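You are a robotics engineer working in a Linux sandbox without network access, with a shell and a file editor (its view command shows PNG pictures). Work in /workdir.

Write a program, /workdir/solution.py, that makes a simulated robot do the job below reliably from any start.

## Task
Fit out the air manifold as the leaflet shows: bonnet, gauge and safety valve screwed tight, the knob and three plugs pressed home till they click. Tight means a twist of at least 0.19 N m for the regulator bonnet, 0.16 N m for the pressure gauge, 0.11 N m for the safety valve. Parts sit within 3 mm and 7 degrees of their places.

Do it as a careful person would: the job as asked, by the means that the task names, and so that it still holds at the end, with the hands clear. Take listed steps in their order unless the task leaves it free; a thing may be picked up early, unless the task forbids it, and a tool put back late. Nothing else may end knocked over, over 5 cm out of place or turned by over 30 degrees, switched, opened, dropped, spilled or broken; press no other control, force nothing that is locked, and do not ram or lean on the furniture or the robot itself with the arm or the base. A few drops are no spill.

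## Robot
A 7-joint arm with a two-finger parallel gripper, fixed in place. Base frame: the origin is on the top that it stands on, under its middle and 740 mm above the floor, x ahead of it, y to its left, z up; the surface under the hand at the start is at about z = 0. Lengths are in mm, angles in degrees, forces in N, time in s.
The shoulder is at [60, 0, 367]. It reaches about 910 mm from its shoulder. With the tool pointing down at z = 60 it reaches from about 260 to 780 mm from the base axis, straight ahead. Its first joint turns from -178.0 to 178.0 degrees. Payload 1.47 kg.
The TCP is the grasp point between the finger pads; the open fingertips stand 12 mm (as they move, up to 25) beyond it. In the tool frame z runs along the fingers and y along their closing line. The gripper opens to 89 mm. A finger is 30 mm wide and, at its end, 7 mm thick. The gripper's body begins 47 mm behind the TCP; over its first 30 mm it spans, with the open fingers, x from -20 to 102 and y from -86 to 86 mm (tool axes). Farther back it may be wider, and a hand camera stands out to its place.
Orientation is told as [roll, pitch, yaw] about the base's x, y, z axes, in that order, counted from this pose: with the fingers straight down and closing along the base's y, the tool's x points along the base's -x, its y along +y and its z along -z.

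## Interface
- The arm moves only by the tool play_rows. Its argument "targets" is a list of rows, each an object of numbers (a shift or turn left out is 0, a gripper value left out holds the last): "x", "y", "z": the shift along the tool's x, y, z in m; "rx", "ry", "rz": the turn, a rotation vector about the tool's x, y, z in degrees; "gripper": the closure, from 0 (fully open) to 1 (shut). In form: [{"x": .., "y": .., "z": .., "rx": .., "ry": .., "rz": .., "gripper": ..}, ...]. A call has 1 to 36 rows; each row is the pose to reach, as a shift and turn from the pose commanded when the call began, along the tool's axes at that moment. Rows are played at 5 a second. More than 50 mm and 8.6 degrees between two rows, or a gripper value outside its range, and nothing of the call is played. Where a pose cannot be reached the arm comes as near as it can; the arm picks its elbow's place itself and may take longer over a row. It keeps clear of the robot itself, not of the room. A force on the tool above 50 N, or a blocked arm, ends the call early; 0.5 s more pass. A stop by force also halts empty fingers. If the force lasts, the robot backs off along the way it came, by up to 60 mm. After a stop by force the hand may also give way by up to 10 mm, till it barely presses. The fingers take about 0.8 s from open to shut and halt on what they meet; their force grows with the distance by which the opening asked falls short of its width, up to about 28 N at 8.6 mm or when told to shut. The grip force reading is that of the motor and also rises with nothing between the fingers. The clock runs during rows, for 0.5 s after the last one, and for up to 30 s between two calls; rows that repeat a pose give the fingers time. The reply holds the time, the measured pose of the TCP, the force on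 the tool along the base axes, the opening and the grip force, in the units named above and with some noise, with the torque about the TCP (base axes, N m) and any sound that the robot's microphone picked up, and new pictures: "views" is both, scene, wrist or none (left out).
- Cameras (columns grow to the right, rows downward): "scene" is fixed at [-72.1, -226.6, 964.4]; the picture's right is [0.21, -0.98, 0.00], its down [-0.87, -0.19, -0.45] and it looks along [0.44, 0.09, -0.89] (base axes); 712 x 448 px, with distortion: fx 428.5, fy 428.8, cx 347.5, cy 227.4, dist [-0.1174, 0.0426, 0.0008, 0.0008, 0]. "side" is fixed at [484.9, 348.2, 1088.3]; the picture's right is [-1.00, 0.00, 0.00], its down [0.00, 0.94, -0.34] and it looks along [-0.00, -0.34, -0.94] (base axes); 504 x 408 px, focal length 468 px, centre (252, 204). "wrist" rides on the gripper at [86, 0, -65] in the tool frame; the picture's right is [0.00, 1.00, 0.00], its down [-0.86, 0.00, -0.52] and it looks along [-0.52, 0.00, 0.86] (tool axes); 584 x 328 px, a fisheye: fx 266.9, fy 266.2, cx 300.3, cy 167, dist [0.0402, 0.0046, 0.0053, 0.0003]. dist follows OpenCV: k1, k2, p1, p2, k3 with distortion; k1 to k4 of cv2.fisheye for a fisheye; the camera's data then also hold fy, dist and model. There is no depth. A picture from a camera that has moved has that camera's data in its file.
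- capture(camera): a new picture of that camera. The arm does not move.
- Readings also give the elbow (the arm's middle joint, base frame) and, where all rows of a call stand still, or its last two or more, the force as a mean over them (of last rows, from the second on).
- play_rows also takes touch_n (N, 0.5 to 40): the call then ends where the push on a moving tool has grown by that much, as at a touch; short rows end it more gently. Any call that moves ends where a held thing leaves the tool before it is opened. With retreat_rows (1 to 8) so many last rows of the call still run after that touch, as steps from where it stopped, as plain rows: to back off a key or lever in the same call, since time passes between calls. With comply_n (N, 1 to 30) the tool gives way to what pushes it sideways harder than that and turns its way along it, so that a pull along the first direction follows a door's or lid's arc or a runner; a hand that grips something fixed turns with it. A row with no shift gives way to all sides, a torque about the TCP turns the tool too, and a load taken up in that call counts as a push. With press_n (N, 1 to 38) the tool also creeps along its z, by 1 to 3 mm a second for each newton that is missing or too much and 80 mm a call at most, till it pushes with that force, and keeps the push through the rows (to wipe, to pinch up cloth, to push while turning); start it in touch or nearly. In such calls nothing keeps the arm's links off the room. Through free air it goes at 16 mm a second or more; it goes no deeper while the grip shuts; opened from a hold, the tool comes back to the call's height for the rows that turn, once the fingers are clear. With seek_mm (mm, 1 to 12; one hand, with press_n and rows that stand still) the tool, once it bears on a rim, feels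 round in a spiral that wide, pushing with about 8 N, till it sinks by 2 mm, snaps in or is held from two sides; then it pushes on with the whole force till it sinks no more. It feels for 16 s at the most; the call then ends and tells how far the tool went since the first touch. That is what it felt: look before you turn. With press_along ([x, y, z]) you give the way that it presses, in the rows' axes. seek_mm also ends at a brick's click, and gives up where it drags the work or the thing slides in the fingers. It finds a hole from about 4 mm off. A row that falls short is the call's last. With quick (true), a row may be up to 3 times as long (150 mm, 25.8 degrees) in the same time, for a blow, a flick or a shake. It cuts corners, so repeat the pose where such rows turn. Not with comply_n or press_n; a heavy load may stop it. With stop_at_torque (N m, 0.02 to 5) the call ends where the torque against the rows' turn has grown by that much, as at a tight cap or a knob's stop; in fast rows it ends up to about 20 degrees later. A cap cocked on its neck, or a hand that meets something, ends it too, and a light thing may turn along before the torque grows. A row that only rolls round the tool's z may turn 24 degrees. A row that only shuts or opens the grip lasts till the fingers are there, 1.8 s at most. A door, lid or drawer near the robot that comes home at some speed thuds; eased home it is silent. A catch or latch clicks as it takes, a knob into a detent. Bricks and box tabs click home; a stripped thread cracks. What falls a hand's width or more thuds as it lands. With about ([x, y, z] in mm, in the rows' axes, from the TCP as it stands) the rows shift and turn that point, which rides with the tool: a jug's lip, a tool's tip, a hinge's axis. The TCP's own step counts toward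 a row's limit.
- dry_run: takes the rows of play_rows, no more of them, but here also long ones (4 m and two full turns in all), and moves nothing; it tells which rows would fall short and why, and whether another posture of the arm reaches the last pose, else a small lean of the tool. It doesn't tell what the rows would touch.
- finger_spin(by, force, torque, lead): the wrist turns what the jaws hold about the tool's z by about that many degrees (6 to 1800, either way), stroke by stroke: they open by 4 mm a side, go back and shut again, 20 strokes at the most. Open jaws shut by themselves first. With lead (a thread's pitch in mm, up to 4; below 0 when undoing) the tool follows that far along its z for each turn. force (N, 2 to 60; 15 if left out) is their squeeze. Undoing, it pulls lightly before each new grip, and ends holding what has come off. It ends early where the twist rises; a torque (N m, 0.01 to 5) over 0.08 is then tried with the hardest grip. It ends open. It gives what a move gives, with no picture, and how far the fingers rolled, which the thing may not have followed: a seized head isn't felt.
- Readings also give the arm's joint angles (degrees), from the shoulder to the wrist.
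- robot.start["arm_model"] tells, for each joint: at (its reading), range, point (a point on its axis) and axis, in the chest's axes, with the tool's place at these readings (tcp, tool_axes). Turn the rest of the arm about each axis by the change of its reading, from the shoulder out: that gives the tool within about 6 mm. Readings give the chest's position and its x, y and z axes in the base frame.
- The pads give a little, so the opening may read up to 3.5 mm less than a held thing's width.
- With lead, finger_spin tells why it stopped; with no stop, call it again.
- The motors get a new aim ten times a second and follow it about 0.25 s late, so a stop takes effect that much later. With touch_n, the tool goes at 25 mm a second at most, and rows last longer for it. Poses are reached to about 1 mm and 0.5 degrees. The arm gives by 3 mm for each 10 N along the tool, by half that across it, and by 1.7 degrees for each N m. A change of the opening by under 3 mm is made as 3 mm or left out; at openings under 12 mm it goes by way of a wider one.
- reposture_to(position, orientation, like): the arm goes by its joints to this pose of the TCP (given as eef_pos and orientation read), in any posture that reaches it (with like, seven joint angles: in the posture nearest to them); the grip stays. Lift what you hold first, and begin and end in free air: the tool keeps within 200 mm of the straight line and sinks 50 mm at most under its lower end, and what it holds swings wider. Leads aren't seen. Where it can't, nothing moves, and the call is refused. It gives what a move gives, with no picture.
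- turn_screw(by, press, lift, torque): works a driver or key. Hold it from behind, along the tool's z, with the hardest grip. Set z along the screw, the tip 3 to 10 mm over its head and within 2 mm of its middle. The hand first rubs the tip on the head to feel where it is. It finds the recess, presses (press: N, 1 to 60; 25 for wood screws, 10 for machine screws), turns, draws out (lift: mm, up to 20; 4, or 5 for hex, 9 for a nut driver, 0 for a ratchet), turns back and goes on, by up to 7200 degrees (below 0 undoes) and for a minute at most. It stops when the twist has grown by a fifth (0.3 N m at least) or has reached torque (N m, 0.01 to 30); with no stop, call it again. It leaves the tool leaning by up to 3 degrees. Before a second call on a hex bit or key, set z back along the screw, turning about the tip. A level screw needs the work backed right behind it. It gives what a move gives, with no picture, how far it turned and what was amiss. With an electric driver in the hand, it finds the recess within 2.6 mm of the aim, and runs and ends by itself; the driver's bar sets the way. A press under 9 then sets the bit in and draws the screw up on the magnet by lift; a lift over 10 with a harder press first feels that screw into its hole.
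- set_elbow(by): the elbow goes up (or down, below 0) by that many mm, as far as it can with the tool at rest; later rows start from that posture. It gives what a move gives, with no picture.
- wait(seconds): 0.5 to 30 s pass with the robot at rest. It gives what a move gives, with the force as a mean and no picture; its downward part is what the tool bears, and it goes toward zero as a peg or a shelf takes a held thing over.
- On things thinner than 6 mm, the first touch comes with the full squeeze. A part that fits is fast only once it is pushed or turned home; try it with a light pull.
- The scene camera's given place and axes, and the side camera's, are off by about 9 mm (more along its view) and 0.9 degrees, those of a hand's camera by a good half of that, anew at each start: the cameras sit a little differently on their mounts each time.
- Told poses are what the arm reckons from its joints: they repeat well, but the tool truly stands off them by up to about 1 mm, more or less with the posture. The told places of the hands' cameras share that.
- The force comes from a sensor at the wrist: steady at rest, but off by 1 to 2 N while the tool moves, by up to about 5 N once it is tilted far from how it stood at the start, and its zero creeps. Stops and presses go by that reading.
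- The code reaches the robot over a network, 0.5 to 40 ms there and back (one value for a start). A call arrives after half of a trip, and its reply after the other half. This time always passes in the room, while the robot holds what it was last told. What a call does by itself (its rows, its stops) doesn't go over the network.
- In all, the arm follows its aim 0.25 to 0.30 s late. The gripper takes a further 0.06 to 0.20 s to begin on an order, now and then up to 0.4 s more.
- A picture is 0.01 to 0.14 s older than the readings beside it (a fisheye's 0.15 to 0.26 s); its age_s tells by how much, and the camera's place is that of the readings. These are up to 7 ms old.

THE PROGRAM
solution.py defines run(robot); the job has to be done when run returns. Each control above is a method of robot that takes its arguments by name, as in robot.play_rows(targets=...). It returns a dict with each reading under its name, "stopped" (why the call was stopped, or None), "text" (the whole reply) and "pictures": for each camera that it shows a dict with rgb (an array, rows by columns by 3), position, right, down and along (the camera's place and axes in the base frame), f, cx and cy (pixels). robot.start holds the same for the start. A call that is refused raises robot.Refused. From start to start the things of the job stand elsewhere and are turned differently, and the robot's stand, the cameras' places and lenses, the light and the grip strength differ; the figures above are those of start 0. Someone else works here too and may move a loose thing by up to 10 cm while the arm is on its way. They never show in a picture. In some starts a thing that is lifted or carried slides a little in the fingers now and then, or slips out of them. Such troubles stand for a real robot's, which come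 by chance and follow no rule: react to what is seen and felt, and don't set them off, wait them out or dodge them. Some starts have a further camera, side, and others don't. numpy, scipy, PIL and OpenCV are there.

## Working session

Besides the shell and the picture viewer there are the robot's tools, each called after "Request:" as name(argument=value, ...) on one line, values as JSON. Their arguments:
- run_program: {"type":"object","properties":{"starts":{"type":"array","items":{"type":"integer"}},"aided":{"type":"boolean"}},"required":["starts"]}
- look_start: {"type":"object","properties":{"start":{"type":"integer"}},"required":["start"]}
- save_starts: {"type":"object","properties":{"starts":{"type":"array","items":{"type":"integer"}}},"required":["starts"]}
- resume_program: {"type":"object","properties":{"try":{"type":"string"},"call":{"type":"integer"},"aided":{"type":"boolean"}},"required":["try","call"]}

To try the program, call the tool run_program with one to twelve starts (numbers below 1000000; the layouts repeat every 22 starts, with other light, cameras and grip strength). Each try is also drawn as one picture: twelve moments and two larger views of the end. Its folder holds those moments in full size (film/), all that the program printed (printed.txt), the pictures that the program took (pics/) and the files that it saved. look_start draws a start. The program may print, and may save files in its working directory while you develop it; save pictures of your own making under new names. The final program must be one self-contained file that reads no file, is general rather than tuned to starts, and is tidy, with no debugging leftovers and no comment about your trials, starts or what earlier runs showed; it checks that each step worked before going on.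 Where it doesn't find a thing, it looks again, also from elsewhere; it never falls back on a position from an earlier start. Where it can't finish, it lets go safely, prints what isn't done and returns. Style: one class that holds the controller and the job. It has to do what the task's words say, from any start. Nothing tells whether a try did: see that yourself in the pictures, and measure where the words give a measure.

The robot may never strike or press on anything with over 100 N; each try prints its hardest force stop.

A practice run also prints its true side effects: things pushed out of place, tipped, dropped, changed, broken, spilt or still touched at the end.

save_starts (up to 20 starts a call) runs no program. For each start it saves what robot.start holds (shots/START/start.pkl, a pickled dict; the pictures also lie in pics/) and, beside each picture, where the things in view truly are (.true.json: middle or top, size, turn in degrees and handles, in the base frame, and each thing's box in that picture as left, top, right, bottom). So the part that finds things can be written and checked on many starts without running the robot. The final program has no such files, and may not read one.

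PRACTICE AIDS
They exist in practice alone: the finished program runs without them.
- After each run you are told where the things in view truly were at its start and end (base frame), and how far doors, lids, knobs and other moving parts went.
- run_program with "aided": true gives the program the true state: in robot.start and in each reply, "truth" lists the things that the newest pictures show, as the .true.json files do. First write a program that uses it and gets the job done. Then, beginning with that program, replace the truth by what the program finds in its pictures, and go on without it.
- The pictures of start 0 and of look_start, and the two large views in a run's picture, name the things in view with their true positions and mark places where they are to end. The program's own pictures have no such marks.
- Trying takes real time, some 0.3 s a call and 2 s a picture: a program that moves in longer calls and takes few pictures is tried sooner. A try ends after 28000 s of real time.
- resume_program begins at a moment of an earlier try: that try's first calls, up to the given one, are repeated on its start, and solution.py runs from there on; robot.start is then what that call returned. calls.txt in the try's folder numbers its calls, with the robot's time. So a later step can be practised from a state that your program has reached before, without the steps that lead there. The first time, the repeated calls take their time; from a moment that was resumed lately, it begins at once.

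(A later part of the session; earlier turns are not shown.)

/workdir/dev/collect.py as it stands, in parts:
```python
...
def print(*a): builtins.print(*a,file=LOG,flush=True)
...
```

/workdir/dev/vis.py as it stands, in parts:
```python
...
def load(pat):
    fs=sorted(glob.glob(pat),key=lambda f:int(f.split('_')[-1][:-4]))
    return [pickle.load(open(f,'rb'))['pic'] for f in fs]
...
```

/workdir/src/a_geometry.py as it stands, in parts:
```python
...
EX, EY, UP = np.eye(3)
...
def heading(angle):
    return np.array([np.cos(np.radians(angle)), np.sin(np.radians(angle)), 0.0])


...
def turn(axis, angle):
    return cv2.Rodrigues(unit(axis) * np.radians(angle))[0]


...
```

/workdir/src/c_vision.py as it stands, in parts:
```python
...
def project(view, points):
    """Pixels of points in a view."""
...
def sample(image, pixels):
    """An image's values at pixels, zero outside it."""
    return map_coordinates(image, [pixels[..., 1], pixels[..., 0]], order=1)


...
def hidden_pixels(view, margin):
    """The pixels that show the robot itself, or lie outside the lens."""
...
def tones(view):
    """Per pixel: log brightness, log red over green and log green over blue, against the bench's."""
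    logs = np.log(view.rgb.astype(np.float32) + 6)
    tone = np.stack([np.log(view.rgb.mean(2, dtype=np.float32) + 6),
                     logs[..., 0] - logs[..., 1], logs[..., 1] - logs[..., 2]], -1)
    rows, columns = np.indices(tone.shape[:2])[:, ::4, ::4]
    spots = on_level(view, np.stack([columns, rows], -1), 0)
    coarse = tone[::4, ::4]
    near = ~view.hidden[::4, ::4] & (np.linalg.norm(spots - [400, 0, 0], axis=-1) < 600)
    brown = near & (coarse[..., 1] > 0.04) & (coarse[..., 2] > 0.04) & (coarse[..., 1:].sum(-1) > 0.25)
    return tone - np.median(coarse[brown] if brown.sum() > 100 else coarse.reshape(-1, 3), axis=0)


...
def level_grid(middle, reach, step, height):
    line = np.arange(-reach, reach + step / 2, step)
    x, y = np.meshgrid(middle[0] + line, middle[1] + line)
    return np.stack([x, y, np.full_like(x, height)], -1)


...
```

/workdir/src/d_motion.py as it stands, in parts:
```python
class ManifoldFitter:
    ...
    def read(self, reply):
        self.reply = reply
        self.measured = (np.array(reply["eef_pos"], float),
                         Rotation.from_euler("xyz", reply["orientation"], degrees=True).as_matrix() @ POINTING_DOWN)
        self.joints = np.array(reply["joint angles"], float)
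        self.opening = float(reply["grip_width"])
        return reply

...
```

Request:
run_program(starts=[35,36,37,38,39,40,41,42,43], aided=true)

```text
start 35: the program ran to its end; ended at 112 s after 96 calls; force stops 0; side effects: none; picture: runs/016_start35/film.png
truly, at the start (base frame, mm): valve poppet middle [706.0, -275.0, 18.0], turned -26.0 degrees; nylon piston middle [587.0, -149.0, 13.0], turned -2.0 degrees; coil spring middle [661.0, -214.0, 14.0], turned 92.0 degrees; spring seat middle [419.0, -120.0, 9.0], turned 0.0 degrees; regulator bonnet middle [811.0, -332.0, 21.0], turned -111.0 degrees; regulator knob middle [13.0, -208.0, 10.0], turned -146.0 degrees; pressure gauge middle [323.0, -111.0, 21.0], turned 32.0 degrees; safety valve middle [368.0, -288.0, 11.0], turned 103.0 degrees; blanking plug middle [164.0, -220.0, 9.0], turned -147.0 degrees; blanking plug middle [422.0, -388.0, 9.0], turned -131.0 degrees; blanking plug middle [214.0, -104.0, 9.0], turned -170.0 degrees
truly, at the end (base frame, mm): valve poppet middle [706.0, -275.0, 18.0], turned -26.0 degrees; nylon piston middle [587.0, -149.0, 13.0], turned -2.0 degrees; coil spring middle [661.0, -214.0, 14.0], turned 92.0 degrees; spring seat middle [419.0, -120.0, 9.0], turned 0.0 degrees; regulator bonnet middle [811.0, -332.0, 21.0], turned -111.0 degrees; regulator knob middle [13.0, -208.0, 10.0], turned -146.0 degrees; pressure gauge middle [323.0, -111.0, 21.0], turned 32.0 degrees; safety valve middle [368.0, -288.0, 11.0], turned 103.0 degrees; blanking plug middle [164.0, -220.0, 9.0], turned -147.0 degrees; blanking plug middle [422.0, -388.0, 9.0], turned -131.0 degrees; blanking plug middle [214.0, -104.0, 9.0], turned -170.0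 degrees; drilled block middle [550.0, -330.0, 9.0], turned 180.0 degrees; plug block middle [270.0, -330.0, 12.0], turned 180.0 degrees

start 36: the program ran to its end; ended at 116 s after 102 calls; force stops 0; side effects: none; picture: runs/016_start36/film.png
truly, at the start (base frame, mm): valve poppet middle [620.0, 380.0, 18.0], turned -103.0 degrees; nylon piston middle [677.0, 340.0, 13.0], turned -115.0 degrees; coil spring middle [680.0, 421.0, 14.0], turned 143.0 degrees; spring seat middle [592.0, 32.0, 9.0], turned 157.0 degrees; regulator bonnet middle [587.0, 453.0, 21.0], turned 85.0 degrees; regulator knob middle [350.0, 243.0, 10.0], turned -135.0 degrees; pressure gauge middle [553.0, 335.0, 21.0], turned 178.0 degrees; safety valve middle [561.0, -1.0, 11.0], turned -142.0 degrees; blanking plug middle [328.0, 47.0, 9.0], turned 56.0 degrees; blanking plug middle [499.0, -172.0, 9.0], turned -157.0 degrees; blanking plug middle [410.0, 32.0, 9.0], turned -25.0 degrees; plug block middle [495.0, 28.0, 12.0], turned -135.0 degrees
truly, at the end (base frame, mm): valve poppet middle [620.0, 380.0, 18.0], turned -103.0 degrees; nylon piston middle [677.0, 340.0, 13.0], turned -115.0 degrees; coil spring middle [680.0, 421.0, 14.0], turned 143.0 degrees; spring seat middle [592.0, 32.0, 9.0], turned 157.0 degrees; regulator bonnet middle [587.0, 453.0, 21.0], turned 85.0 degrees; regulator knob middle [350.0, 243.0, 10.0], turned -135.0 degrees; pressure gauge middle [484.0, 409.0, 17.0], turned -168.0 degrees; safety valve middle [561.0, -1.0, 11.0], turned -142.0 degrees; blanking plug middle [328.0, 47.0, 9.0], turned 56.0 degrees; blanking plug middle [499.0, -172.0, 9.0], turned -157.0 degrees; blanking plug middle [410.0, 32.0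, 9.0], turned -25.0 degrees; drilled block middle [693.0, 226.0, 9.0], turned -135.0 degrees; plug block middle [495.0, 28.0, 12.0], turned -135.0 degrees

start 37: the program ran to its end; ended at 104 s after 92 calls; force stops 0; side effects: none; picture: runs/016_start37/film.png
truly, at the start (base frame, mm): valve poppet middle [495.0, 229.0, 18.0], turned -77.0 degrees; nylon piston middle [518.0, 270.0, 13.0], turned 120.0 degrees; coil spring middle [561.0, 352.0, 14.0], turned 126.0 degrees; spring seat middle [473.0, 335.0, 9.0], turned -8.0 degrees; regulator bonnet middle [728.0, 345.0, 21.0], turned -106.0 degrees; regulator knob middle [189.0, 32.0, 10.0], turned 14.0 degrees; pressure gauge middle [382.0, 14.0, 21.0], turned 137.0 degrees; safety valve middle [487.0, 125.0, 11.0], turned 29.0 degrees; blanking plug middle [547.0, 3.0, 9.0], turned -29.0 degrees; blanking plug middle [296.0, -85.0, 9.0], turned 54.0 degrees; blanking plug middle [372.0, -174.0, 9.0], turned 99.0 degrees; drilled block middle [552.0, 85.0, 9.0], turned -135.0 degrees; plug block middle [354.0, -113.0, 12.0], turned -135.0 degrees; leaflet middle [583.0, -166.0, 133.0], turned -134.0 degrees
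truly, at the end (base frame, mm): valve poppet middle [495.0, 229.0, 18.0], turned -77.0 degrees; nylon piston middle [518.0, 270.0, 13.0], turned 120.0 degrees; coil spring middle [561.0, 352.0, 14.0], turned 126.0 degrees; spring seat middle [473.0, 335.0, 9.0], turned -8.0 degrees; regulator bonnet middle [728.0, 345.0, 21.0], turned -106.0 degrees; regulator knob middle [189.0, 32.0, 10.0], turned 14.0 degrees; pressure gauge middle [382.0, 14.0, 21.0], turned 137.0 degrees; safety valve middle [487.0, 125.0, 11.0], turned 29.0 degrees; blanking plug middle [547.0, 3.0, 9.0], turned -29.0 degrees; blanking plug middle [296.0, -85.0, 9.0], turned 54.0 degrees; blanking plug middle [372.0, -174.0, 9.0], turned 99.0 degrees; drilled block middle [552.0, 85.0, 9.0], turned -135.0 degrees

start 38: the program ran to its end; ended at 110 s after 98 calls; force stops 0; side effects: none; picture: runs/016_start38/film.png
truly, at the start (base frame, mm): valve poppet middle [724.0, 328.0, 18.0], turned 87.0 degrees; nylon piston middle [561.0, 565.0, 13.0], turned -109.0 degrees; coil spring middle [560.0, 397.0, 14.0], turned -106.0 degrees; spring seat middle [340.0, 166.0, 9.0], turned 76.0 degrees; regulator bonnet middle [280.0, 431.0, 21.0], turned 28.0 degrees; regulator knob middle [437.0, 279.0, 10.0], turned -63.0 degrees; pressure gauge middle [453.0, 540.0, 21.0], turned 132.0 degrees; safety valve middle [390.0, 365.0, 11.0], turned 38.0 degrees; blanking plug middle [361.0, 212.0, 9.0], turned 6.0 degrees; blanking plug middle [229.0, 99.0, 9.0], turned -120.0 degrees; blanking plug middle [361.0, 9.0, 9.0], turned 122.0 degrees; plug block middle [389.0, 134.0, 12.0], turned -135.0 degrees; leaflet middle [637.0, 53.0, 133.0], turned -140.0 degrees
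truly, at the end (base frame, mm): valve poppet middle [724.0, 328.0, 18.0], turned 87.0 degrees; nylon piston middle [561.0, 565.0, 13.0], turned -109.0 degrees; coil spring middle [560.0, 397.0, 14.0], turned -106.0 degrees; spring seat middle [340.0, 166.0, 9.0], turned 76.0 degrees; regulator bonnet middle [280.0, 431.0, 21.0], turned 28.0 degrees; regulator knob middle [437.0, 279.0, 10.0], turned -63.0 degrees; pressure gauge middle [453.0, 540.0, 21.0], turned 132.0 degrees; safety valve middle [390.0, 365.0, 11.0], turned 38.0 degrees; blanking plug middle [361.0, 212.0, 9.0], turned 6.0 degrees; blanking plug middle [229.0, 99.0, 9.0], turned -120.0 degrees; blanking plug middle [361.0, 9.0, 9.0], turned 122.0 degrees; plug block middle [389.0, 134.0, 12.0], turned -135.0 degrees; drilled block middle [587.0, 332.0, 9.0], turned -135.0 degrees

start 39: the program ran to its end; ended at 103 s after 92 calls; force stops 0; side effects: none; picture: runs/016_start39/film.png
truly, at the start (base frame, mm): valve poppet middle [264.0, 235.0, 18.0], turned 98.0 degrees; nylon piston middle [345.0, 603.0, 13.0], turned -32.0 degrees; coil spring middle [126.0, 413.0, 14.0], turned 91.0 degrees; spring seat middle [237.0, 567.0, 9.0], turned -52.0 degrees; regulator bonnet middle [225.0, 761.0, 21.0], turned 135.0 degrees; regulator knob middle [154.0, -73.0, 10.0], turned -132.0 degrees; pressure gauge middle [265.0, 396.0, 21.0], turned -166.0 degrees; safety valve middle [268.0, 52.0, 11.0], turned -96.0 degrees; blanking plug middle [322.0, -44.0, 9.0], turned -121.0 degrees; blanking plug middle [137.0, 232.0, 9.0], turned -129.0 degrees; blanking plug middle [391.0, 161.0, 9.0], turned -18.0 degrees; drilled block middle [330.0, 450.0, 9.0], turned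 -90.0 degrees; leaflet middle [545.0, 348.0, 133.0], turned -86.0 degrees; plug block middle [330.0, 170.0, 12.0], turned -90.0 degrees
truly, at the end (base frame, mm): valve poppet middle [264.0, 235.0, 18.0], turned 98.0 degrees; nylon piston middle [345.0, 603.0, 13.0], turned -32.0 degrees; coil spring middle [126.0, 413.0, 14.0], turned 91.0 degrees; spring seat middle [237.0, 567.0, 9.0], turned -52.0 degrees; regulator bonnet middle [225.0, 761.0, 21.0], turned 135.0 degrees; regulator knob middle [154.0, -73.0, 10.0], turned -132.0 degrees; pressure gauge middle [265.0, 396.0, 21.0], turned -166.0 degrees; safety valve middle [268.0, 52.0, 11.0], turned -96.0 degrees; blanking plug middle [322.0, -44.0, 9.0], turned -121.0 degrees; blanking plug middle [137.0, 232.0, 9.0], turned -129.0 degrees; blanking plug middle [391.0, 161.0, 9.0], turned -18.0 degrees; drilled block middle [330.0, 450.0, 9.0], turned -90.0 degrees; plug block middle [330.0, 170.0, 12.0], turned -90.0 degrees

start 40: the program ran to its end; ended at 103 s after 85 calls; force stops 8, the hardest at 67 N; side effects: none; picture: runs/016_start40/film.png
truly, at the start (base frame, mm): valve poppet middle [523.0, 175.0, 18.0], turned -105.0 degrees; nylon piston middle [524.0, 537.0, 13.0], turned 32.0 degrees; coil spring middle [683.0, 342.0, 14.0], turned 12.0 degrees; spring seat middle [722.0, 474.0, 9.0], turned 8.0 degrees; regulator bonnet middle [385.0, 511.0, 21.0], turned 119.0 degrees; regulator knob middle [204.0, 229.0, 10.0], turned 11.0 degrees; pressure gauge middle [572.0, 385.0, 21.0], turned -119.0 degrees; safety valve middle [297.0, 10.0, 11.0], turned -117.0 degrees; blanking plug middle [277.0, 122.0, 9.0], turned -133.0 degrees; blanking plug middle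 [310.0, 286.0, 9.0], turned -115.0 degrees; blanking plug middle [321.0, 399.0, 9.0], turned -173.0 degrees
truly, at the end (base frame, mm): valve poppet middle [523.0, 175.0, 18.0], turned -105.0 degrees; nylon piston middle [524.0, 537.0, 13.0], turned 32.0 degrees; coil spring middle [683.0, 342.0, 14.0], turned 12.0 degrees; spring seat middle [722.0, 474.0, 9.0], turned 8.0 degrees; regulator bonnet middle [385.0, 511.0, 21.0], turned 119.0 degrees; regulator knob middle [204.0, 229.0, 10.0], turned 11.0 degrees; pressure gauge middle [572.0, 385.0, 21.0], turned -119.0 degrees; safety valve middle [297.0, 10.0, 11.0], turned -117.0 degrees; blanking plug middle [277.0, 122.0, 9.0], turned -133.0 degrees; blanking plug middle [310.0, 286.0, 9.0], turned -115.0 degrees; blanking plug middle [321.0, 399.0, 9.0], turned -173.0 degrees; plug block middle [389.0, 134.0, 12.0], turned -135.0 degrees; drilled block middle [587.0, 332.0, 9.0], turned -135.0 degrees; leaflet middle [648.0, 89.0, 133.0], turned -138.0 degrees

start 41: the program ran to its end; ended at 109 s after 96 calls; force stops 0; side effects: none; picture: runs/016_start41/film.png
truly, at the start (base frame, mm): valve poppet middle [513.0, 479.0, 18.0], turned 176.0 degrees; nylon piston middle [540.0, 558.0, 13.0], turned 111.0 degrees; coil spring middle [736.0, 369.0, 14.0], turned -164.0 degrees; spring seat middle [753.0, 422.0, 9.0], turned 29.0 degrees; regulator bonnet middle [396.0, 495.0, 21.0], turned 153.0 degrees; regulator knob middle [335.0, 387.0, 10.0], turned -95.0 degrees; pressure gauge middle [457.0, 380.0, 21.0], turned -98.0 degrees; safety valve middle [479.0, 147.0, 11.0], turned -151.0 degrees; blanking plug middle [308.0, -30.0, 9.0], turned -96.0 degrees;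 blanking plug middle [492.0, 222.0, 9.0], turned -53.0 degrees; blanking plug middle [344.0, 312.0, 9.0], turned 153.0 degrees; plug block middle [384.0, 112.0, 12.0], turned -133.0 degrees; leaflet middle [710.0, 98.0, 133.0], turned -133.0 degrees; drilled block middle [622.0, 297.0, 9.0], turned -135.0 degrees
truly, at the end (base frame, mm): valve poppet middle [513.0, 479.0, 18.0], turned 176.0 degrees; nylon piston middle [540.0, 558.0, 13.0], turned 111.0 degrees; coil spring middle [736.0, 369.0, 14.0], turned -164.0 degrees; spring seat middle [753.0, 422.0, 9.0], turned 29.0 degrees; regulator bonnet middle [396.0, 495.0, 21.0], turned 153.0 degrees; regulator knob middle [335.0, 387.0, 10.0], turned -95.0 degrees; pressure gauge middle [457.0, 380.0, 21.0], turned -98.0 degrees; safety valve middle [479.0, 147.0, 11.0], turned -151.0 degrees; blanking plug middle [308.0, -30.0, 9.0], turned -96.0 degrees; blanking plug middle [492.0, 222.0, 9.0], turned -53.0 degrees; blanking plug middle [344.0, 312.0, 9.0], turned 153.0 degrees; drilled block middle [622.0, 297.0, 9.0], turned -135.0 degrees; plug block middle [384.0, 112.0, 12.0], turned -133.0 degrees

start 42: the program ran to its end; ended at 122 s after 102 calls; force stops 0; side effects: none; picture: runs/016_start42/film.png
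truly, at the start (base frame, mm): valve poppet middle [619.0, 381.0, 18.0], turned 7.0 degrees; nylon piston middle [484.0, 387.0, 13.0], turned -117.0 degrees; coil spring middle [706.0, 329.0, 14.0], turned -172.0 degrees; spring seat middle [617.0, 278.0, 9.0], turned 123.0 degrees; regulator bonnet middle [370.0, 481.0, 21.0], turned 144.0 degrees; regulator knob middle [221.0, 245.0, 10.0], turned 68.0 degrees; pressure gauge middle [265.0, 454.0, 21.0], turned 51.0 degrees; safety valve middle [215.0, 60.0, 11.0], turned 123.0 degrees; blanking plug middle [399.0, 184.0, 9.0], turned -38.0 degrees; blanking plug middle [402.0, 79.0, 9.0], turned -8.0 degrees; blanking plug middle [85.0, 282.0, 9.0], turned 104.0 degrees; drilled block middle [516.0, 262.0, 9.0], turned -135.0 degrees; leaflet middle [608.0, 76.0, 133.0], turned -138.0 degrees
truly, at the end (base frame, mm): valve poppet middle [619.0, 381.0, 18.0], turned 7.0 degrees; nylon piston middle [484.0, 387.0, 13.0], turned -117.0 degrees; coil spring middle [706.0, 329.0, 14.0], turned -172.0 degrees; spring seat middle [617.0, 278.0, 9.0], turned 123.0 degrees; regulator bonnet middle [370.0, 481.0, 21.0], turned 144.0 degrees; regulator knob middle [221.0, 245.0, 10.0], turned 68.0 degrees; pressure gauge middle [265.0, 454.0, 21.0], turned 51.0 degrees; safety valve middle [215.0, 60.0, 11.0], turned 123.0 degrees; blanking plug middle [399.0, 184.0, 9.0], turned -38.0 degrees; blanking plug middle [402.0, 79.0, 9.0], turned -8.0 degrees; blanking plug middle [85.0, 282.0, 9.0], turned 104.0 degrees; plug block middle [309.0, 28.0, 12.0], turned -129.0 degrees

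start 43: the program ran to its end; ended at 105 s after 76 calls; force stops 0; side effects: none; picture: runs/016_start43/film.png
truly, at the start (base frame, mm): valve poppet middle [268.0, 255.0, 18.0], turned 56.0 degrees; nylon piston middle [749.0, 343.0, 13.0], turned -155.0 degrees; coil spring middle [591.0, 344.0, 14.0], turned -172.0 degrees; spring seat middle [522.0, 296.0, 9.0], turned -122.0 degrees; regulator bonnet middle [217.0, 287.0, 21.0], turned -147.0 degrees; regulator knob middle [250.0, 197.0, 10.0], turned 12.0 degrees; pressure gauge middle [369.0, 361.0, 21.0], turned 176.0 degrees; safety valve middle [618.0, 246.0, 11.0], turned 102.0 degrees; blanking plug middle [439.0, 192.0, 9.0], turned -172.0 degrees; blanking plug middle [303.0, 84.0, 9.0], turned -160.0 degrees; blanking plug middle [405.0, 33.0, 27.0], turned 122.0 degrees; drilled block middle [516.0, 191.0, 9.0], turned -135.0 degrees; plug block middle [341.0, -27.0, 12.0], turned -138.0 degrees; leaflet middle [594.0, -44.0, 133.0], turned -142.0 degrees
truly, at the end (base frame, mm): valve poppet middle [268.0, 255.0, 18.0], turned 56.0 degrees; nylon piston middle [749.0, 343.0, 13.0], turned -155.0 degrees; coil spring middle [591.0, 344.0, 14.0], turned -172.0 degrees; spring seat middle [522.0, 296.0, 9.0], turned -122.0 degrees; regulator bonnet middle [217.0, 287.0, 21.0], turned -147.0 degrees; regulator knob middle [250.0, 197.0, 10.0], turned 12.0 degrees; pressure gauge middle [369.0, 361.0, 21.0], turned 176.0 degrees; safety valve middle [618.0, 246.0, 11.0], turned 102.0 degrees; blanking plug middle [439.0, 192.0, 9.0], turned -172.0 degrees; blanking plug middle [303.0, 84.0, 9.0], turned -160.0 degrees; blanking plug middle [405.0, 33.0, 27.0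], turned 122.0 degrees; drilled block middle [516.0, 191.0, 9.0], turned -135.0 degrees; plug block middle [341.0, -27.0, 12.0], turned -138.0 degrees
```

```bash
cd /workdir; grep "CAL\|FAIL" runs/01[56]_start*/log.txt | cut -c6-; grep -c move runs/01[56]_start*/log.txt | tr '\n' ' '
```

```text
015_start23/log.txt:CAL [-0.22 -0.62 10.23  0.38  0.96 -0.4 ] [ 5.1946e+02  2.2260e+02 -3.1000e-01] 224.99
015_start24/log.txt:CAL [-0.09  2.11 -5.9   0.15 -0.29  0.23] [ 525.3  -110.41   -0.65] 179.86
015_start25/log.txt:CAL [-3.68  4.8   1.33  0.43  0.55 -0.28] [ 4.2504e+02 -2.1033e+02 -3.2000e-01] 179.99
015_start25/log.txt:FAIL 380 -120 there is no way to look there
015_start26/log.txt:CAL [ 4.89  0.08  0.52 -0.01  0.24  0.21] [ 5.1997e+02  4.3478e+02 -4.3000e-01] 224.99
015_start27/log.txt:CAL [ 0.83  0.18  2.78  0.08  0.5  -0.31] [ 4.4989e+02  2.2224e+02 -1.8000e-01] 224.97
015_start27/log.txt:FAIL 380 -120 there is no way to look there
015_start28/log.txt:CAL [ 4.94 -2.65  6.95 -0.38 -0.35 -0.07] [ 2.0913e+02  4.7469e+02 -3.4000e-01] 270.05
015_start30/log.txt:CAL [-2.92  1.77 -3.47 -0.39  0.15  0.18] [ 5.2031e+02  2.2239e+02 -3.6000e-01] 224.99
015_start31/log.txt:CAL [ 4.84 -0.63  9.09 -0.07  0.22 -0.16] [ 2.0961e+02  5.7586e+02 -2.8000e-01] 270.05
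015_start32/log.txt:CAL [  0.81   6.58 -12.06  -0.3    0.07   0.24] [ 4.8465e+02  1.8716e+02 -3.4000e-01] 224.94
015_start33/log.txt:CAL [ 2.65  1.4   0.69  0.26 -0.01  0.07] [ 5.7494e+02 -1.6015e+02 -1.2000e-01] 179.98
016_start35/log.txt:CAL [-6.96  2.18 -7.67 -0.45  0.02 -0.18] [ 5.2482e+02 -2.0991e+02 -2.4000e-01] 180.07
016_start36/log.txt:CAL [ 1.84  0.86 -5.19 -0.07 -0.09  0.22] [590.42 293.1   -0.66] 224.89
016_start37/log.txt:CAL [ 4.13  0.75  9.59 -0.28  0.53 -0.44] [ 4.4872e+02  1.5202e+02 -2.1000e-01] 225.06
016_start37/log.txt:FAIL 380 -120 there is no way to look there
016_start38/log.txt:CAL [-7.6   2.07  6.41  0.46  0.26 -0.09] [ 4.8518e+02  3.9917e+02 -9.0000e-02] 224.98
016_start39/log.txt:CAL [-2.48  2.31 -4.16 -0.37  0.17  0.64] [ 2.0985e+02  4.2491e+02 -3.6000e-01] 270.0
016_start39/log.txt:FAIL 380 -120 there is no way to look there
016_start40/log.txt:CAL [-2.49  3.44  3.74 -0.07 -0.14 -0.23] [ 4.8371e+02  4.0006e+02 -4.8000e-01] 225.1
016_start40/log.txt:FAIL safety valve the force on the tool passed its limit at 50 N (the readings are from after the stop); the commanded pose is now the measured one
016_start40/log.txt:FAIL valve poppet the force on the tool passed its limit at 67 N (the readings are from after the stop); the commanded pose is now the measured one
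016_start40/log.txt:FAIL coil spring the force on the tool passed its limit at 50 N (the readings are from after the stop); the commanded pose is now the measured one
016_start40/log.txt:FAIL blanking plug the force on the tool passed its limit at 50 N (the readings are from after the stop); the commanded pose is now the measured one
016_start40/log.txt:FAIL spring seat the force on the tool passed its limit at 50 N (the readings are from after the stop); the commanded pose is now the measured one
016_start40/log.txt:FAIL pressure gauge the force on the tool passed its limit at 50 N (the readings are from after the stop); the commanded pose is now the measured one
016_start40/log.txt:FAIL blanking plug the force on the tool passed its limit at 50 N (the readings are from after the stop); the commanded pose is now the measured one
016_start40/log.txt:FAIL nylon piston the force on the tool passed its limit at 50 N (the readings are from after the stop); the commanded pose is now the measured one
016_start41/log.txt:CAL [ 5.69  2.21  7.85 -0.04 -0.18  0.25] [ 5.1953e+02  3.6389e+02 -1.8000e-01] 225.01
016_start42/log.txt:CAL [ 3.65  5.53 10.08 -0.12  0.13 -0.87] [413.73 328.68  -0.42] 224.99
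016_start43/log.txt:CAL [ -2.43  -2.45 -10.1    0.17   0.26  -0.02] [ 4.1385e+02  2.5795e+02 -6.0000e-02] 225.04
016_start43/log.txt:FAIL 380 -120 there is no way to look there
016_start43/log.txt:FAIL safety valve there is no way to look there
016_start43/log.txt:FAIL nylon piston there is no way to look there
016_start43/log.txt:FAIL blanking plug there is no way to look there
016_start43/log.txt:FAIL spring seat there is no way to look there
016_start43/log.txt:FAIL coil spring there is no way to look there
016_start43/log.txt:FAIL regulator knob there is no way to look there
016_start43/log.txt:FAIL pressure gauge there is no way to look there
runs/015_start23/log.txt:1 runs/015_start24/log.txt:1 runs/015_start25/log.txt:1 runs/015_start26/log.txt:1 runs/015_start27/log.txt:1 runs/015_start28/log.txt:1 runs/015_start30/log.txt:1 runs/015_start31/log.txt:1 runs/015_start32/log.txt:1 runs/015_start33/log.txt:1 runs/016_start35/log.txt:1 runs/016_start36/log.txt:3 runs/016_start37/log.txt:1 runs/016_start38/log.txt:1 runs/016_start39/log.txt:1 runs/016_start40/log.txt:1 runs/016_start41/log.txt:1 runs/016_start42/log.txt:1 runs/016_start43/log.txt:1 
```

```bash
cd /workdir; grep -n -B4 -A2 "FAIL safety" runs/016_start40/log.txt | cut -c1-150; grep -n -B3 -A3 "move" runs/016_start36/log.txt | tail -12; python - <<'E'
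import pickle,cv2,numpy as np
np.set_printoptions(precision=0,suppress=True,linewidth=200)
for S in (40,43):
    D=pickle.load(open(f'runs/016_start{S}/data.pkl','rb')); V=D['views']
    for v in V[-4:]: print(S,v['tag'],v['joints'],v['tool'][0])
D=pickle.load(open(f'runs/016_start36/data.pkl','rb'))
for i,v in enumerate(D['views']): print(i,v['tag'],v['tool'][0],[(t['centre'],t['tilt']) for t in v['truth'] if 'gauge' in t['name']])
E
```

```text
26-rep 66.0 20.0 off [-2.  0.  2. -0. -1. -0.  1.] 1.0
27-rep 68.8 36.0 off [-1. -0.  1.  0.  0.  0. -0.] 0.3
28-rep 71.3 26.0 off [ 0. -0. -0.  0. -0. -0.  0.] 0.3
29-rep 75.0 78.0 off [ 3. -0. -3. -0. -1. -1. -0.] 0.4
30:FAIL safety valve the force on the tool passed its limit at 50 N (the readings are from after the stop); the commanded pose is now the measured one
31-rep 78.8 12.0 off [ 0. -2. -1.  4.  1. -3. -1.] 12.6
32-FAIL valve poppet the force on the tool passed its limit at 67 N (the readings are from after the stop); the commanded pose is now the measured one
2-rep 2.7 38.0 off [-0.  0.  0. -0. -0. -0.  0.] 0.7
3-MAN [588.7483212  295.75945564   0.        ] 226.0
4-rep 5.4 23.0 off [-1.  0.  2. -1. -1.  0.  1.] 1.0
--
33-rep 86.7 31.0 off [-3. -0.  3.  0. -3. -1.  2.] 1.1
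34-rep 88.2 40.0 off [-2. -0.  2. -0. -1. -1. -0.] 0.5
35-rep 91.3 58.0 off [-1. -0.  1. -0.  0. -0. -0.] 0.7
36:move
37:move
38-rep 94.5 24.0 off [-20.   1.  18.  -1.   0.  -6.  -3.] 0.7
39-rep 98.4 91.0 off [-5.  0.  5. -0. -0. -0.  0.] 0.7
40-rep 100.2 52.0 off [-1.  0.  1. -0. -2. -0.  2.] 0.5
40 survey [  10.  -12.   -0.  145.   11.   68. -130.] [329.  84. 232.]
40 blanking plug [  41.   30.    0.  115.   38.   52. -137.] [354. 382. 113.]
40 regulator bonnet [  45.   36.    2.  105.   49.   40. -112.] [406. 480. 125.]
40 regulator knob [  36.   12.    4.  144.   24.   51. -160.] [241. 231. 114.]
43 blanking plug [ 46.  16.   0. 165.  74. -32.   2.] [367.  52. 117.]
43 blanking plug [   5.    1.  -12.  165.   62.   36. -155.] [306.  42. 100.]
43 valve poppet [  28.   -0.   11.  164.  101.   24. -149.] [272. 212. 108.]
43 regulator bonnet [  29.    3.   13.  160.   73.   31. -146.] [241. 250. 111.]
0 find [504. 155. 330.] [([553.0, 335.0, 21.0], 0)]
1 high [640. 163. 327.] [([553.0, 335.0, 21.0], 0)]
2 high [553. -16. 330.] [([553.0, 335.0, 21.0], 0)]
3 high [427. 283. 331.] [([553.0, 335.0, 21.0], 0)]
4 calib [533. 180. 159.] [([553.0, 335.0, 21.0], 0)]
5 calib [474. 236. 160.] [([553.0, 335.0, 21.0], 0)]
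6 calib [433. 133. 166.] [([553.0, 335.0, 21.0], 0)]
7 calib [372. 206. 124.] [([553.0, 335.0, 21.0], 0)]
8 calib [533. 180. 160.] [([484.0, 409.0, 17.0], 53)]
9 calib [532. 306. 158.] [([484.0, 409.0, 17.0], 53)]
10 calib [558. 234. 160.] [([484.0, 409.0, 17.0], 53)]
11 survey [633. 448. 216.] [([484.0, 409.0, 17.0], 53)]
12 survey [726. 320. 207.] [([484.0, 409.0, 17.0], 53)]
13 survey [596. 158. 227.] [([484.0, 409.0, 17.0], 53)]
14 survey [469. 287. 225.] [([484.0, 409.0, 17.0], 53)]
15 survey [264.  81. 224.] [([484.0, 409.0, 17.0], 53)]
16 survey [390. -46. 227.] [([484.0, 409.0, 17.0], 53)]
17 blanking plug [ 478. -206.  104.] [([484.0, 409.0, 17.0], 53)]
18 safety valve [527.  20. 107.] [([484.0, 409.0, 17.0], 53)]
19 spring seat [558.  54. 104.] [([484.0, 409.0, 17.0], 53)]
20 blanking plug [376.  53. 104.] [([484.0, 409.0, 17.0], 53)]
21 blanking plug [294.  68. 105.] [([484.0, 409.0, 17.0], 53)]
22 nylon piston [656. 306. 108.] [([484.0, 409.0, 17.0], 53)]
23 valve poppet [599. 346. 113.] [([484.0, 409.0, 17.0], 53)]
24 coil spring [659. 386. 109.] [([484.0, 409.0, 17.0], 53)]
25 pressure gauge [552. 295. 116.] [([484.0, 409.0, 17.0], 53)]
26 regulator knob [384. 223. 105.] [([484.0, 409.0, 17.0], 53)]
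27 regulator bonnet [586. 413. 116.] [([484.0, 409.0, 17.0], 53)]
28 pressure gauge [504. 374. 112.] [([484.0, 409.0, 17.0], 53)]
```

View /workdir/runs/016_start40/film.png

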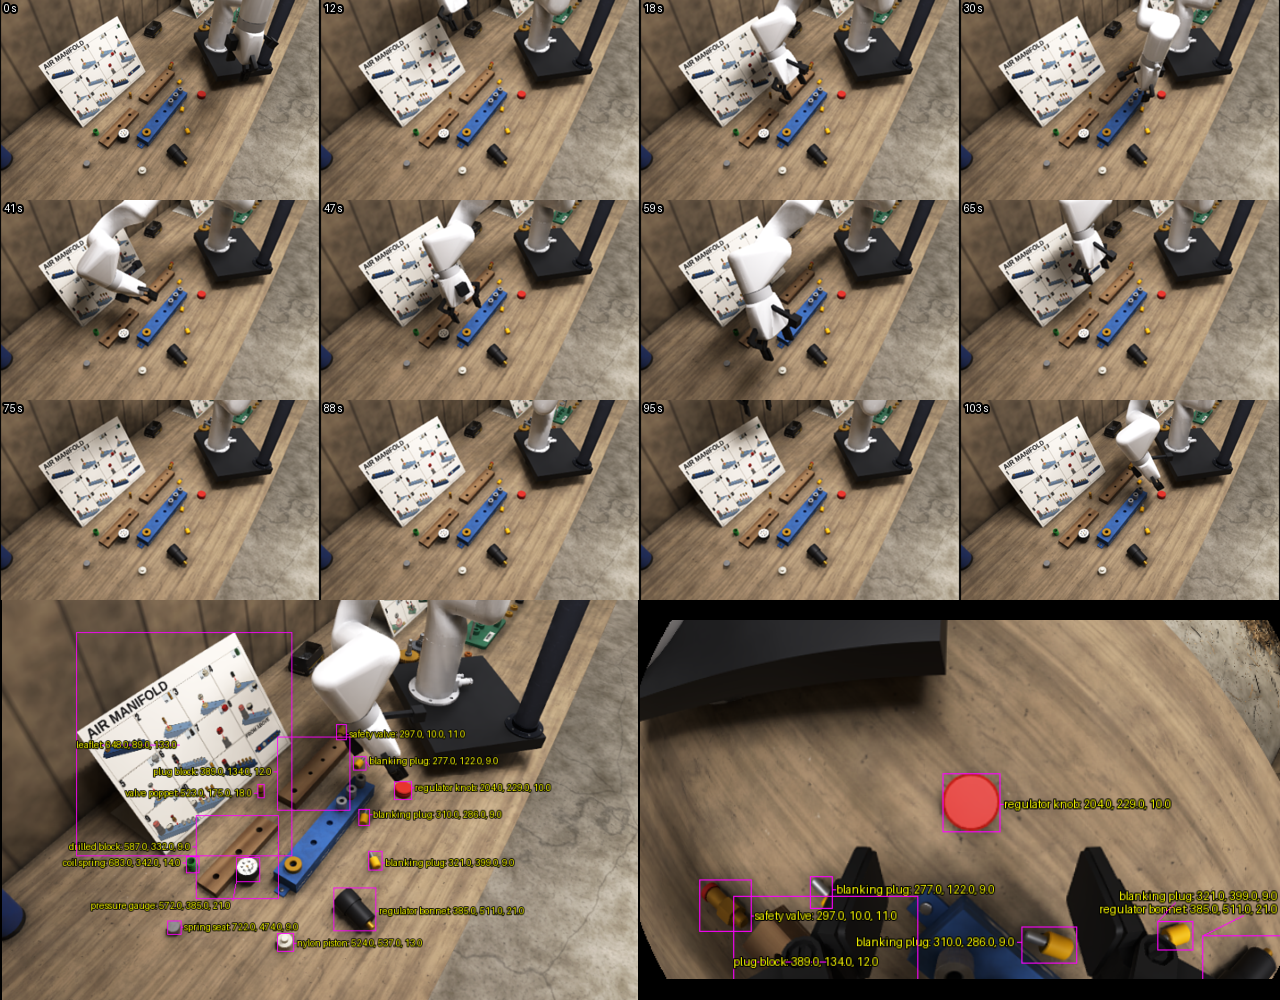

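```bash
cd /workdir; cat > dev/data.py <<'E'
import sys,glob,pickle,time; sys.path.insert(0,'/workdir')
import numpy as np
np.set_printoptions(precision=2,suppress=True,linewidth=200)
import glob as _g
SRC=''.join(open(f).read() for f in sorted(_g.glob('/workdir/src/*.py')))
open('/tmp/sol.py','w').write(SRC); sys.path.insert(0,'/tmp')
from sol import *
FILES={int(f.split('start')[1].split('/')[0]):f for f in glob.glob('/workdir/runs/01[456]_start*/data.pkl')}
STARTS=sorted(FILES,key=lambda s:s%22)
def dataset(S,tags=None):
    D=Record(**pickle.load(open(FILES[S],'rb'))); D.views=[Record(**v) for v in D.views]
    if tags: D.views=[v for v in D.views if tags(v.tag)]
    for v in D.views: v.hidden=hidden_pixels(v,4); v.tones=tones(v)
    for t in D.truth: t['kind']=t['name'].split()[-1]; t['c']=np.array(t['centre'])
    return D
def at(D,x,y,z): return D.origin+turn(UP,D.yaw)@np.array([x,y,z],float)
def rectify(v,c,half,k,img=None):
    g=level_grid(c,half,1/k,c[2])[::-1]; uv=project(v,g).astype(np.float32)
    return cv2.remap(v.rgb[...,::-1].copy() if img is None else img,uv[...,0],uv[...,1],cv2.INTER_LINEAR)
def sheet(ims,n,f='/tmp/o.png'):
    ims=list(ims)
    while len(ims)%n: ims.append(ims[0]*0)
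    cv2.imwrite(f,np.vstack([np.hstack(ims[i:i+n]) for i in range(0,len(ims),n)]))
E
cat > /tmp/a.py <<'E'
import sys; sys.path.insert(0,'dev')
from data import *
K=['poppet','piston','spring','seat','gauge','knob','valve','plug','bonnet']
rows={k:[] for k in K}
for S in STARTS:
    D=dataset(S)
    for k in K:
        T=[t for t in D.truth if t['kind']==k]; t=T[-1]
        def cost(v):
            uv=project(v,t['c']); d=t['c']-v.origin
            return np.linalg.norm(d)+np.linalg.norm(uv-v.centre)*1.5+1e4*(sample((~v.hidden)*1.,uv[None])[0]<1)
        v=min(D.views,key=cost); h=50 if k=='bonnet' else 32
        rows[k].append(cv2.resize(rectify(v,t['c'],h,2),(70,70),interpolation=cv2.INTER_AREA))
sheet([im for k in K for im in rows[k]],22)
E
python /tmp/a.py
```

```text
(no output)
```

View /tmp/o.png

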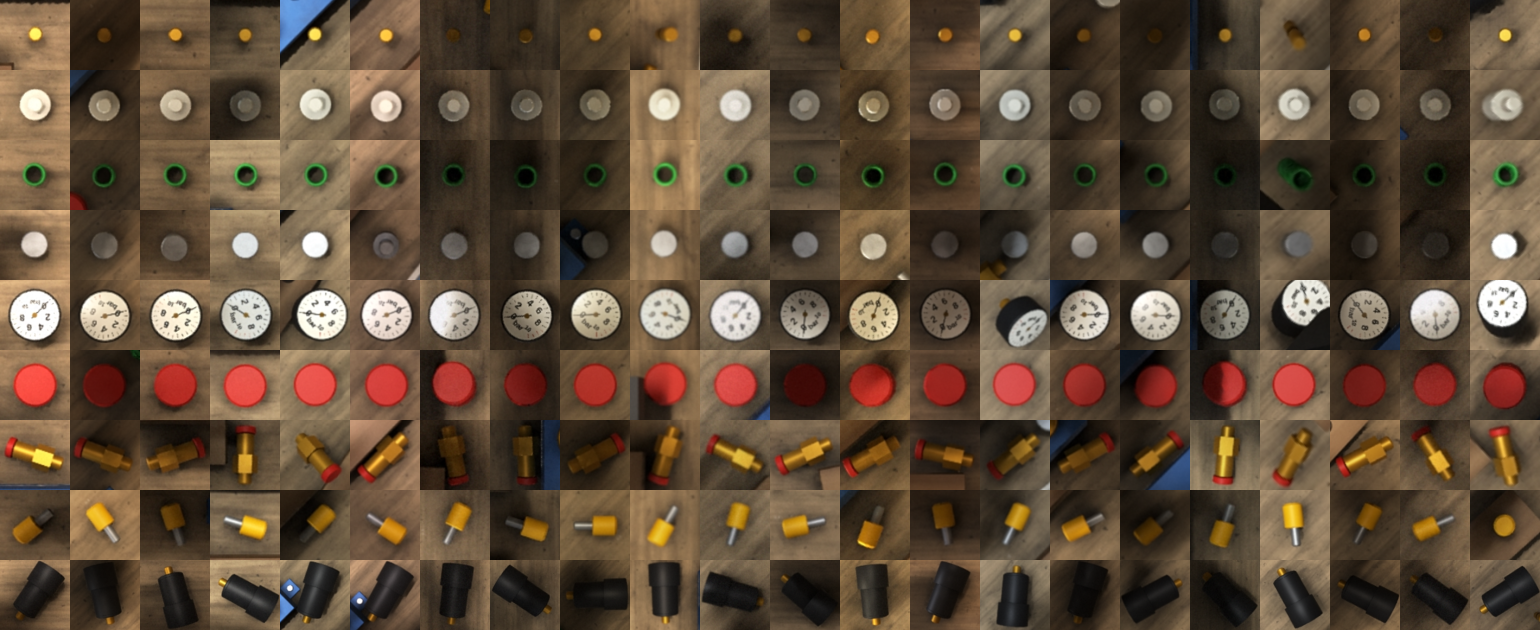

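```bash
cd /workdir; cat > /tmp/a.py <<'E'
import sys; sys.path.insert(0,'dev')
from data import *
X={}
rng=np.random.default_rng(0)
def add(k,v,P):
    uv=project(v,P); ok=sample((~v.hidden)*1.,uv)>.99
    d=P[0]-v.origin
    if ok.all() and np.linalg.norm(d)<420 and -d[2]/np.linalg.norm(d)>.8: X.setdefault(k,[]).append(np.stack([sample(v.tones[...,c],uv) for c in range(3)],-1))
def disc(c,z,r,r0=0,n=12):
    a=rng.uniform(0,6.28,n); q=rng.uniform(r0,r,n); return np.c_[c[0]+q*np.cos(a),c[1]+q*np.sin(a),0*a+z]
for S in STARTS:
    D=dataset(S)
    for v in D.views:
        for t in D.truth:
            k,c=t['kind'],t['c']
            if S==36 and k=='gauge': continue
            if k=='poppet': add('brass',v,disc(c,34,3)); add('wood',v,disc(c,0,34,28))
            if k=='piston': add('nylon',v,disc(c,16,11)); add('wood',v,disc(c,0,45,35))
            if k=='spring': add('green',v,disc(c,27,9,8)); add('wood',v,disc(c,0,45,35))
            if k=='seat': add('steel',v,disc(c,17,9))
            if k=='gauge': add('dial',v,disc(c,41,17))
            if k=='knob': add('red',v,disc(c,20,15))
            if k=='valve': add('brassv',v,disc(c,15,4))
            if k=='bonnet': add('black',v,disc(c,30,10))
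            if k=='block': 
                for s in (-45,-12,45): add('block',v,disc(c+s*heading(t['yaw'])+14*heading(t['yaw']+90),c[2]*2,6,n=4))
        add('blue',v,disc(at(D,100,0,0),34,15))
import matplotlib; matplotlib.use('Agg'); import matplotlib.pyplot as plt
fig,ax=plt.subplots(1,2,figsize=(16,8))
col=dict(wood='tan',brass='orange',brassv='gold',nylon='c',green='g',steel='gray',dial='m',red='r',black='k',block='brown',blue='b')
for k,c in col.items():
    A=np.vstack(X[k]); print(k,len(A),'med',np.median(A,0),'p3',np.percentile(A,3,0),'p97',np.percentile(A,97,0)); A=A[rng.permutation(len(A))[:900]]
    ax[0].scatter(A[:,1],A[:,2],s=3,c=c,label=k); ax[1].scatter(A[:,1]+A[:,2],A[:,0],s=3,c=c)
ax[0].legend(); ax[0].grid(); ax[1].grid(); plt.tight_layout(); plt.savefig('/tmp/o.png',dpi=90)
E
python /tmp/a.py
```

```text
Traceback (most recent call last):
  File "/tmp/a.py", line 28, in <module>
    import matplotlib; matplotlib.use('Agg'); import matplotlib.pyplot as plt
    ^^^^^^^^^^^^^^^^^
ModuleNotFoundError: No module named 'matplotlib'
```

View /tmp/o.png

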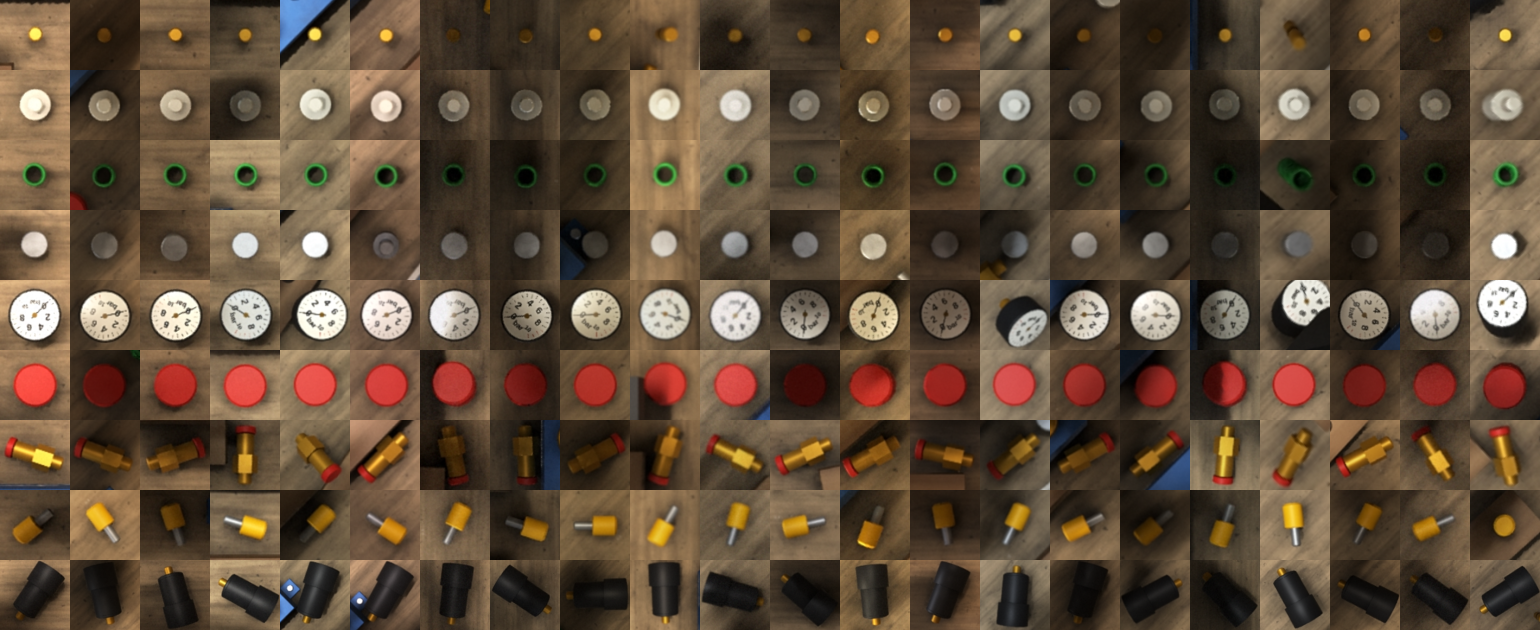

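```bash
cd /workdir; python - <<'E'
s=open('src/c_vision.py').read()
s=s.replace("""    return tone - np.median(coarse[brown] if brown.sum() > 100 else coarse.reshape(-1, 3), axis=0)
""","""    tone -= np.median(coarse[brown] if brown.sum() > 100 else coarse.reshape(-1, 3), axis=0)
    wooden = np.exp(-0.5 * (cv2.blur(tone[..., 1:], (3, 3)) ** 2).sum(-1) / 0.06 ** 2) * ~view.hidden
    return tone - cv2.GaussianBlur(tone * wooden[..., None], (0, 0), 14) \\
        / (cv2.GaussianBlur(wooden, (0, 0), 14) + 0.01)[..., None]
""").replace("+ 6)","+ 3)")
open('src/c_vision.py','w').write(s)
s=open('/tmp/a.py').read()
s=s[:s.index('import matplotlib')]+'''
col=dict(wood=(140,180,210),brass=(0,140,255),brassv=(0,215,255),nylon=(255,255,0),green=(0,160,0),steel=(128,128,128),dial=(255,0,255),red=(0,0,255),black=(0,0,0),block=(30,60,140),blue=(255,0,0))
im=np.full((700,1500,3),255,np.uint8)
for g in np.arange(-2,2.1,.5):
    cv2.line(im,(int(300+g*250),0),(int(300+g*250),700),(220,220,220)); cv2.line(im,(0,int(400-g*250)),(1500,int(400-g*250)),(220,220,220))
for k,c in col.items():
    A=np.vstack(X[k]); print(k,len(A),'med',np.median(A,0),'p3',np.percentile(A,3,0),'p97',np.percentile(A,97,0)); A=A[rng.permutation(len(A))[:1200]]
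    for l,a,b in A:
        cv2.circle(im,(int(300+a*250),int(400-b*250)),1,c,-1); cv2.circle(im,(int(1150+(a+b)*250),int(400-l*125)),1,c,-1)
cv2.imwrite('/tmp/o.png',im)
'''
open('/tmp/a.py','w').write(s)
E
python /tmp/a.py
```

```text
wood 4236 med [ 0.02 -0.   -0.  ] p3 [-0.26 -0.55 -0.66] p97 [0.18 0.03 0.04]
brass 1956 med [0.26 0.16 0.9 ] p3 [-0.2  -0.14  0.48] p97 [0.8  0.23 1.15]
brassv 1608 med [0.3  0.15 0.91] p3 [-0.43 -0.1   0.59] p97 [0.8  0.24 1.4 ]
nylon 1476 med [ 0.65 -0.14 -0.17] p3 [ 0.04 -0.21 -0.26] p97 [ 1.03 -0.07 -0.05]
green 1512 med [-0.25 -0.87  0.46] p3 [-0.74 -1.17  0.26] p97 [ 0.09 -0.42  0.8 ]
steel 1512 med [ 0.51 -0.16 -0.25] p3 [ 0.06 -0.2  -0.29] p97 [ 0.93 -0.11 -0.16]
dial 1200 med [ 0.91 -0.16 -0.21] p3 [ 0.09 -0.22 -0.31] p97 [1.55 0.03 0.25]
red 1800 med [ 0.06  1.04 -0.14] p3 [-0.26  0.79 -0.19] p97 [0.33 1.39 0.01]
black 1212 med [-0.46 -0.15 -0.26] p3 [-1.11 -0.2  -0.31] p97 [ 0.08 -0.07 -0.16]
block 2808 med [0.02 0.09 0.1 ] p3 [-0.34  0.01  0.  ] p97 [0.3  0.15 0.17]
blue 3036 med [ 0.22 -0.61 -0.71] p3 [-0.54 -0.71 -0.78] p97 [ 0.69 -0.55 -0.62]
```

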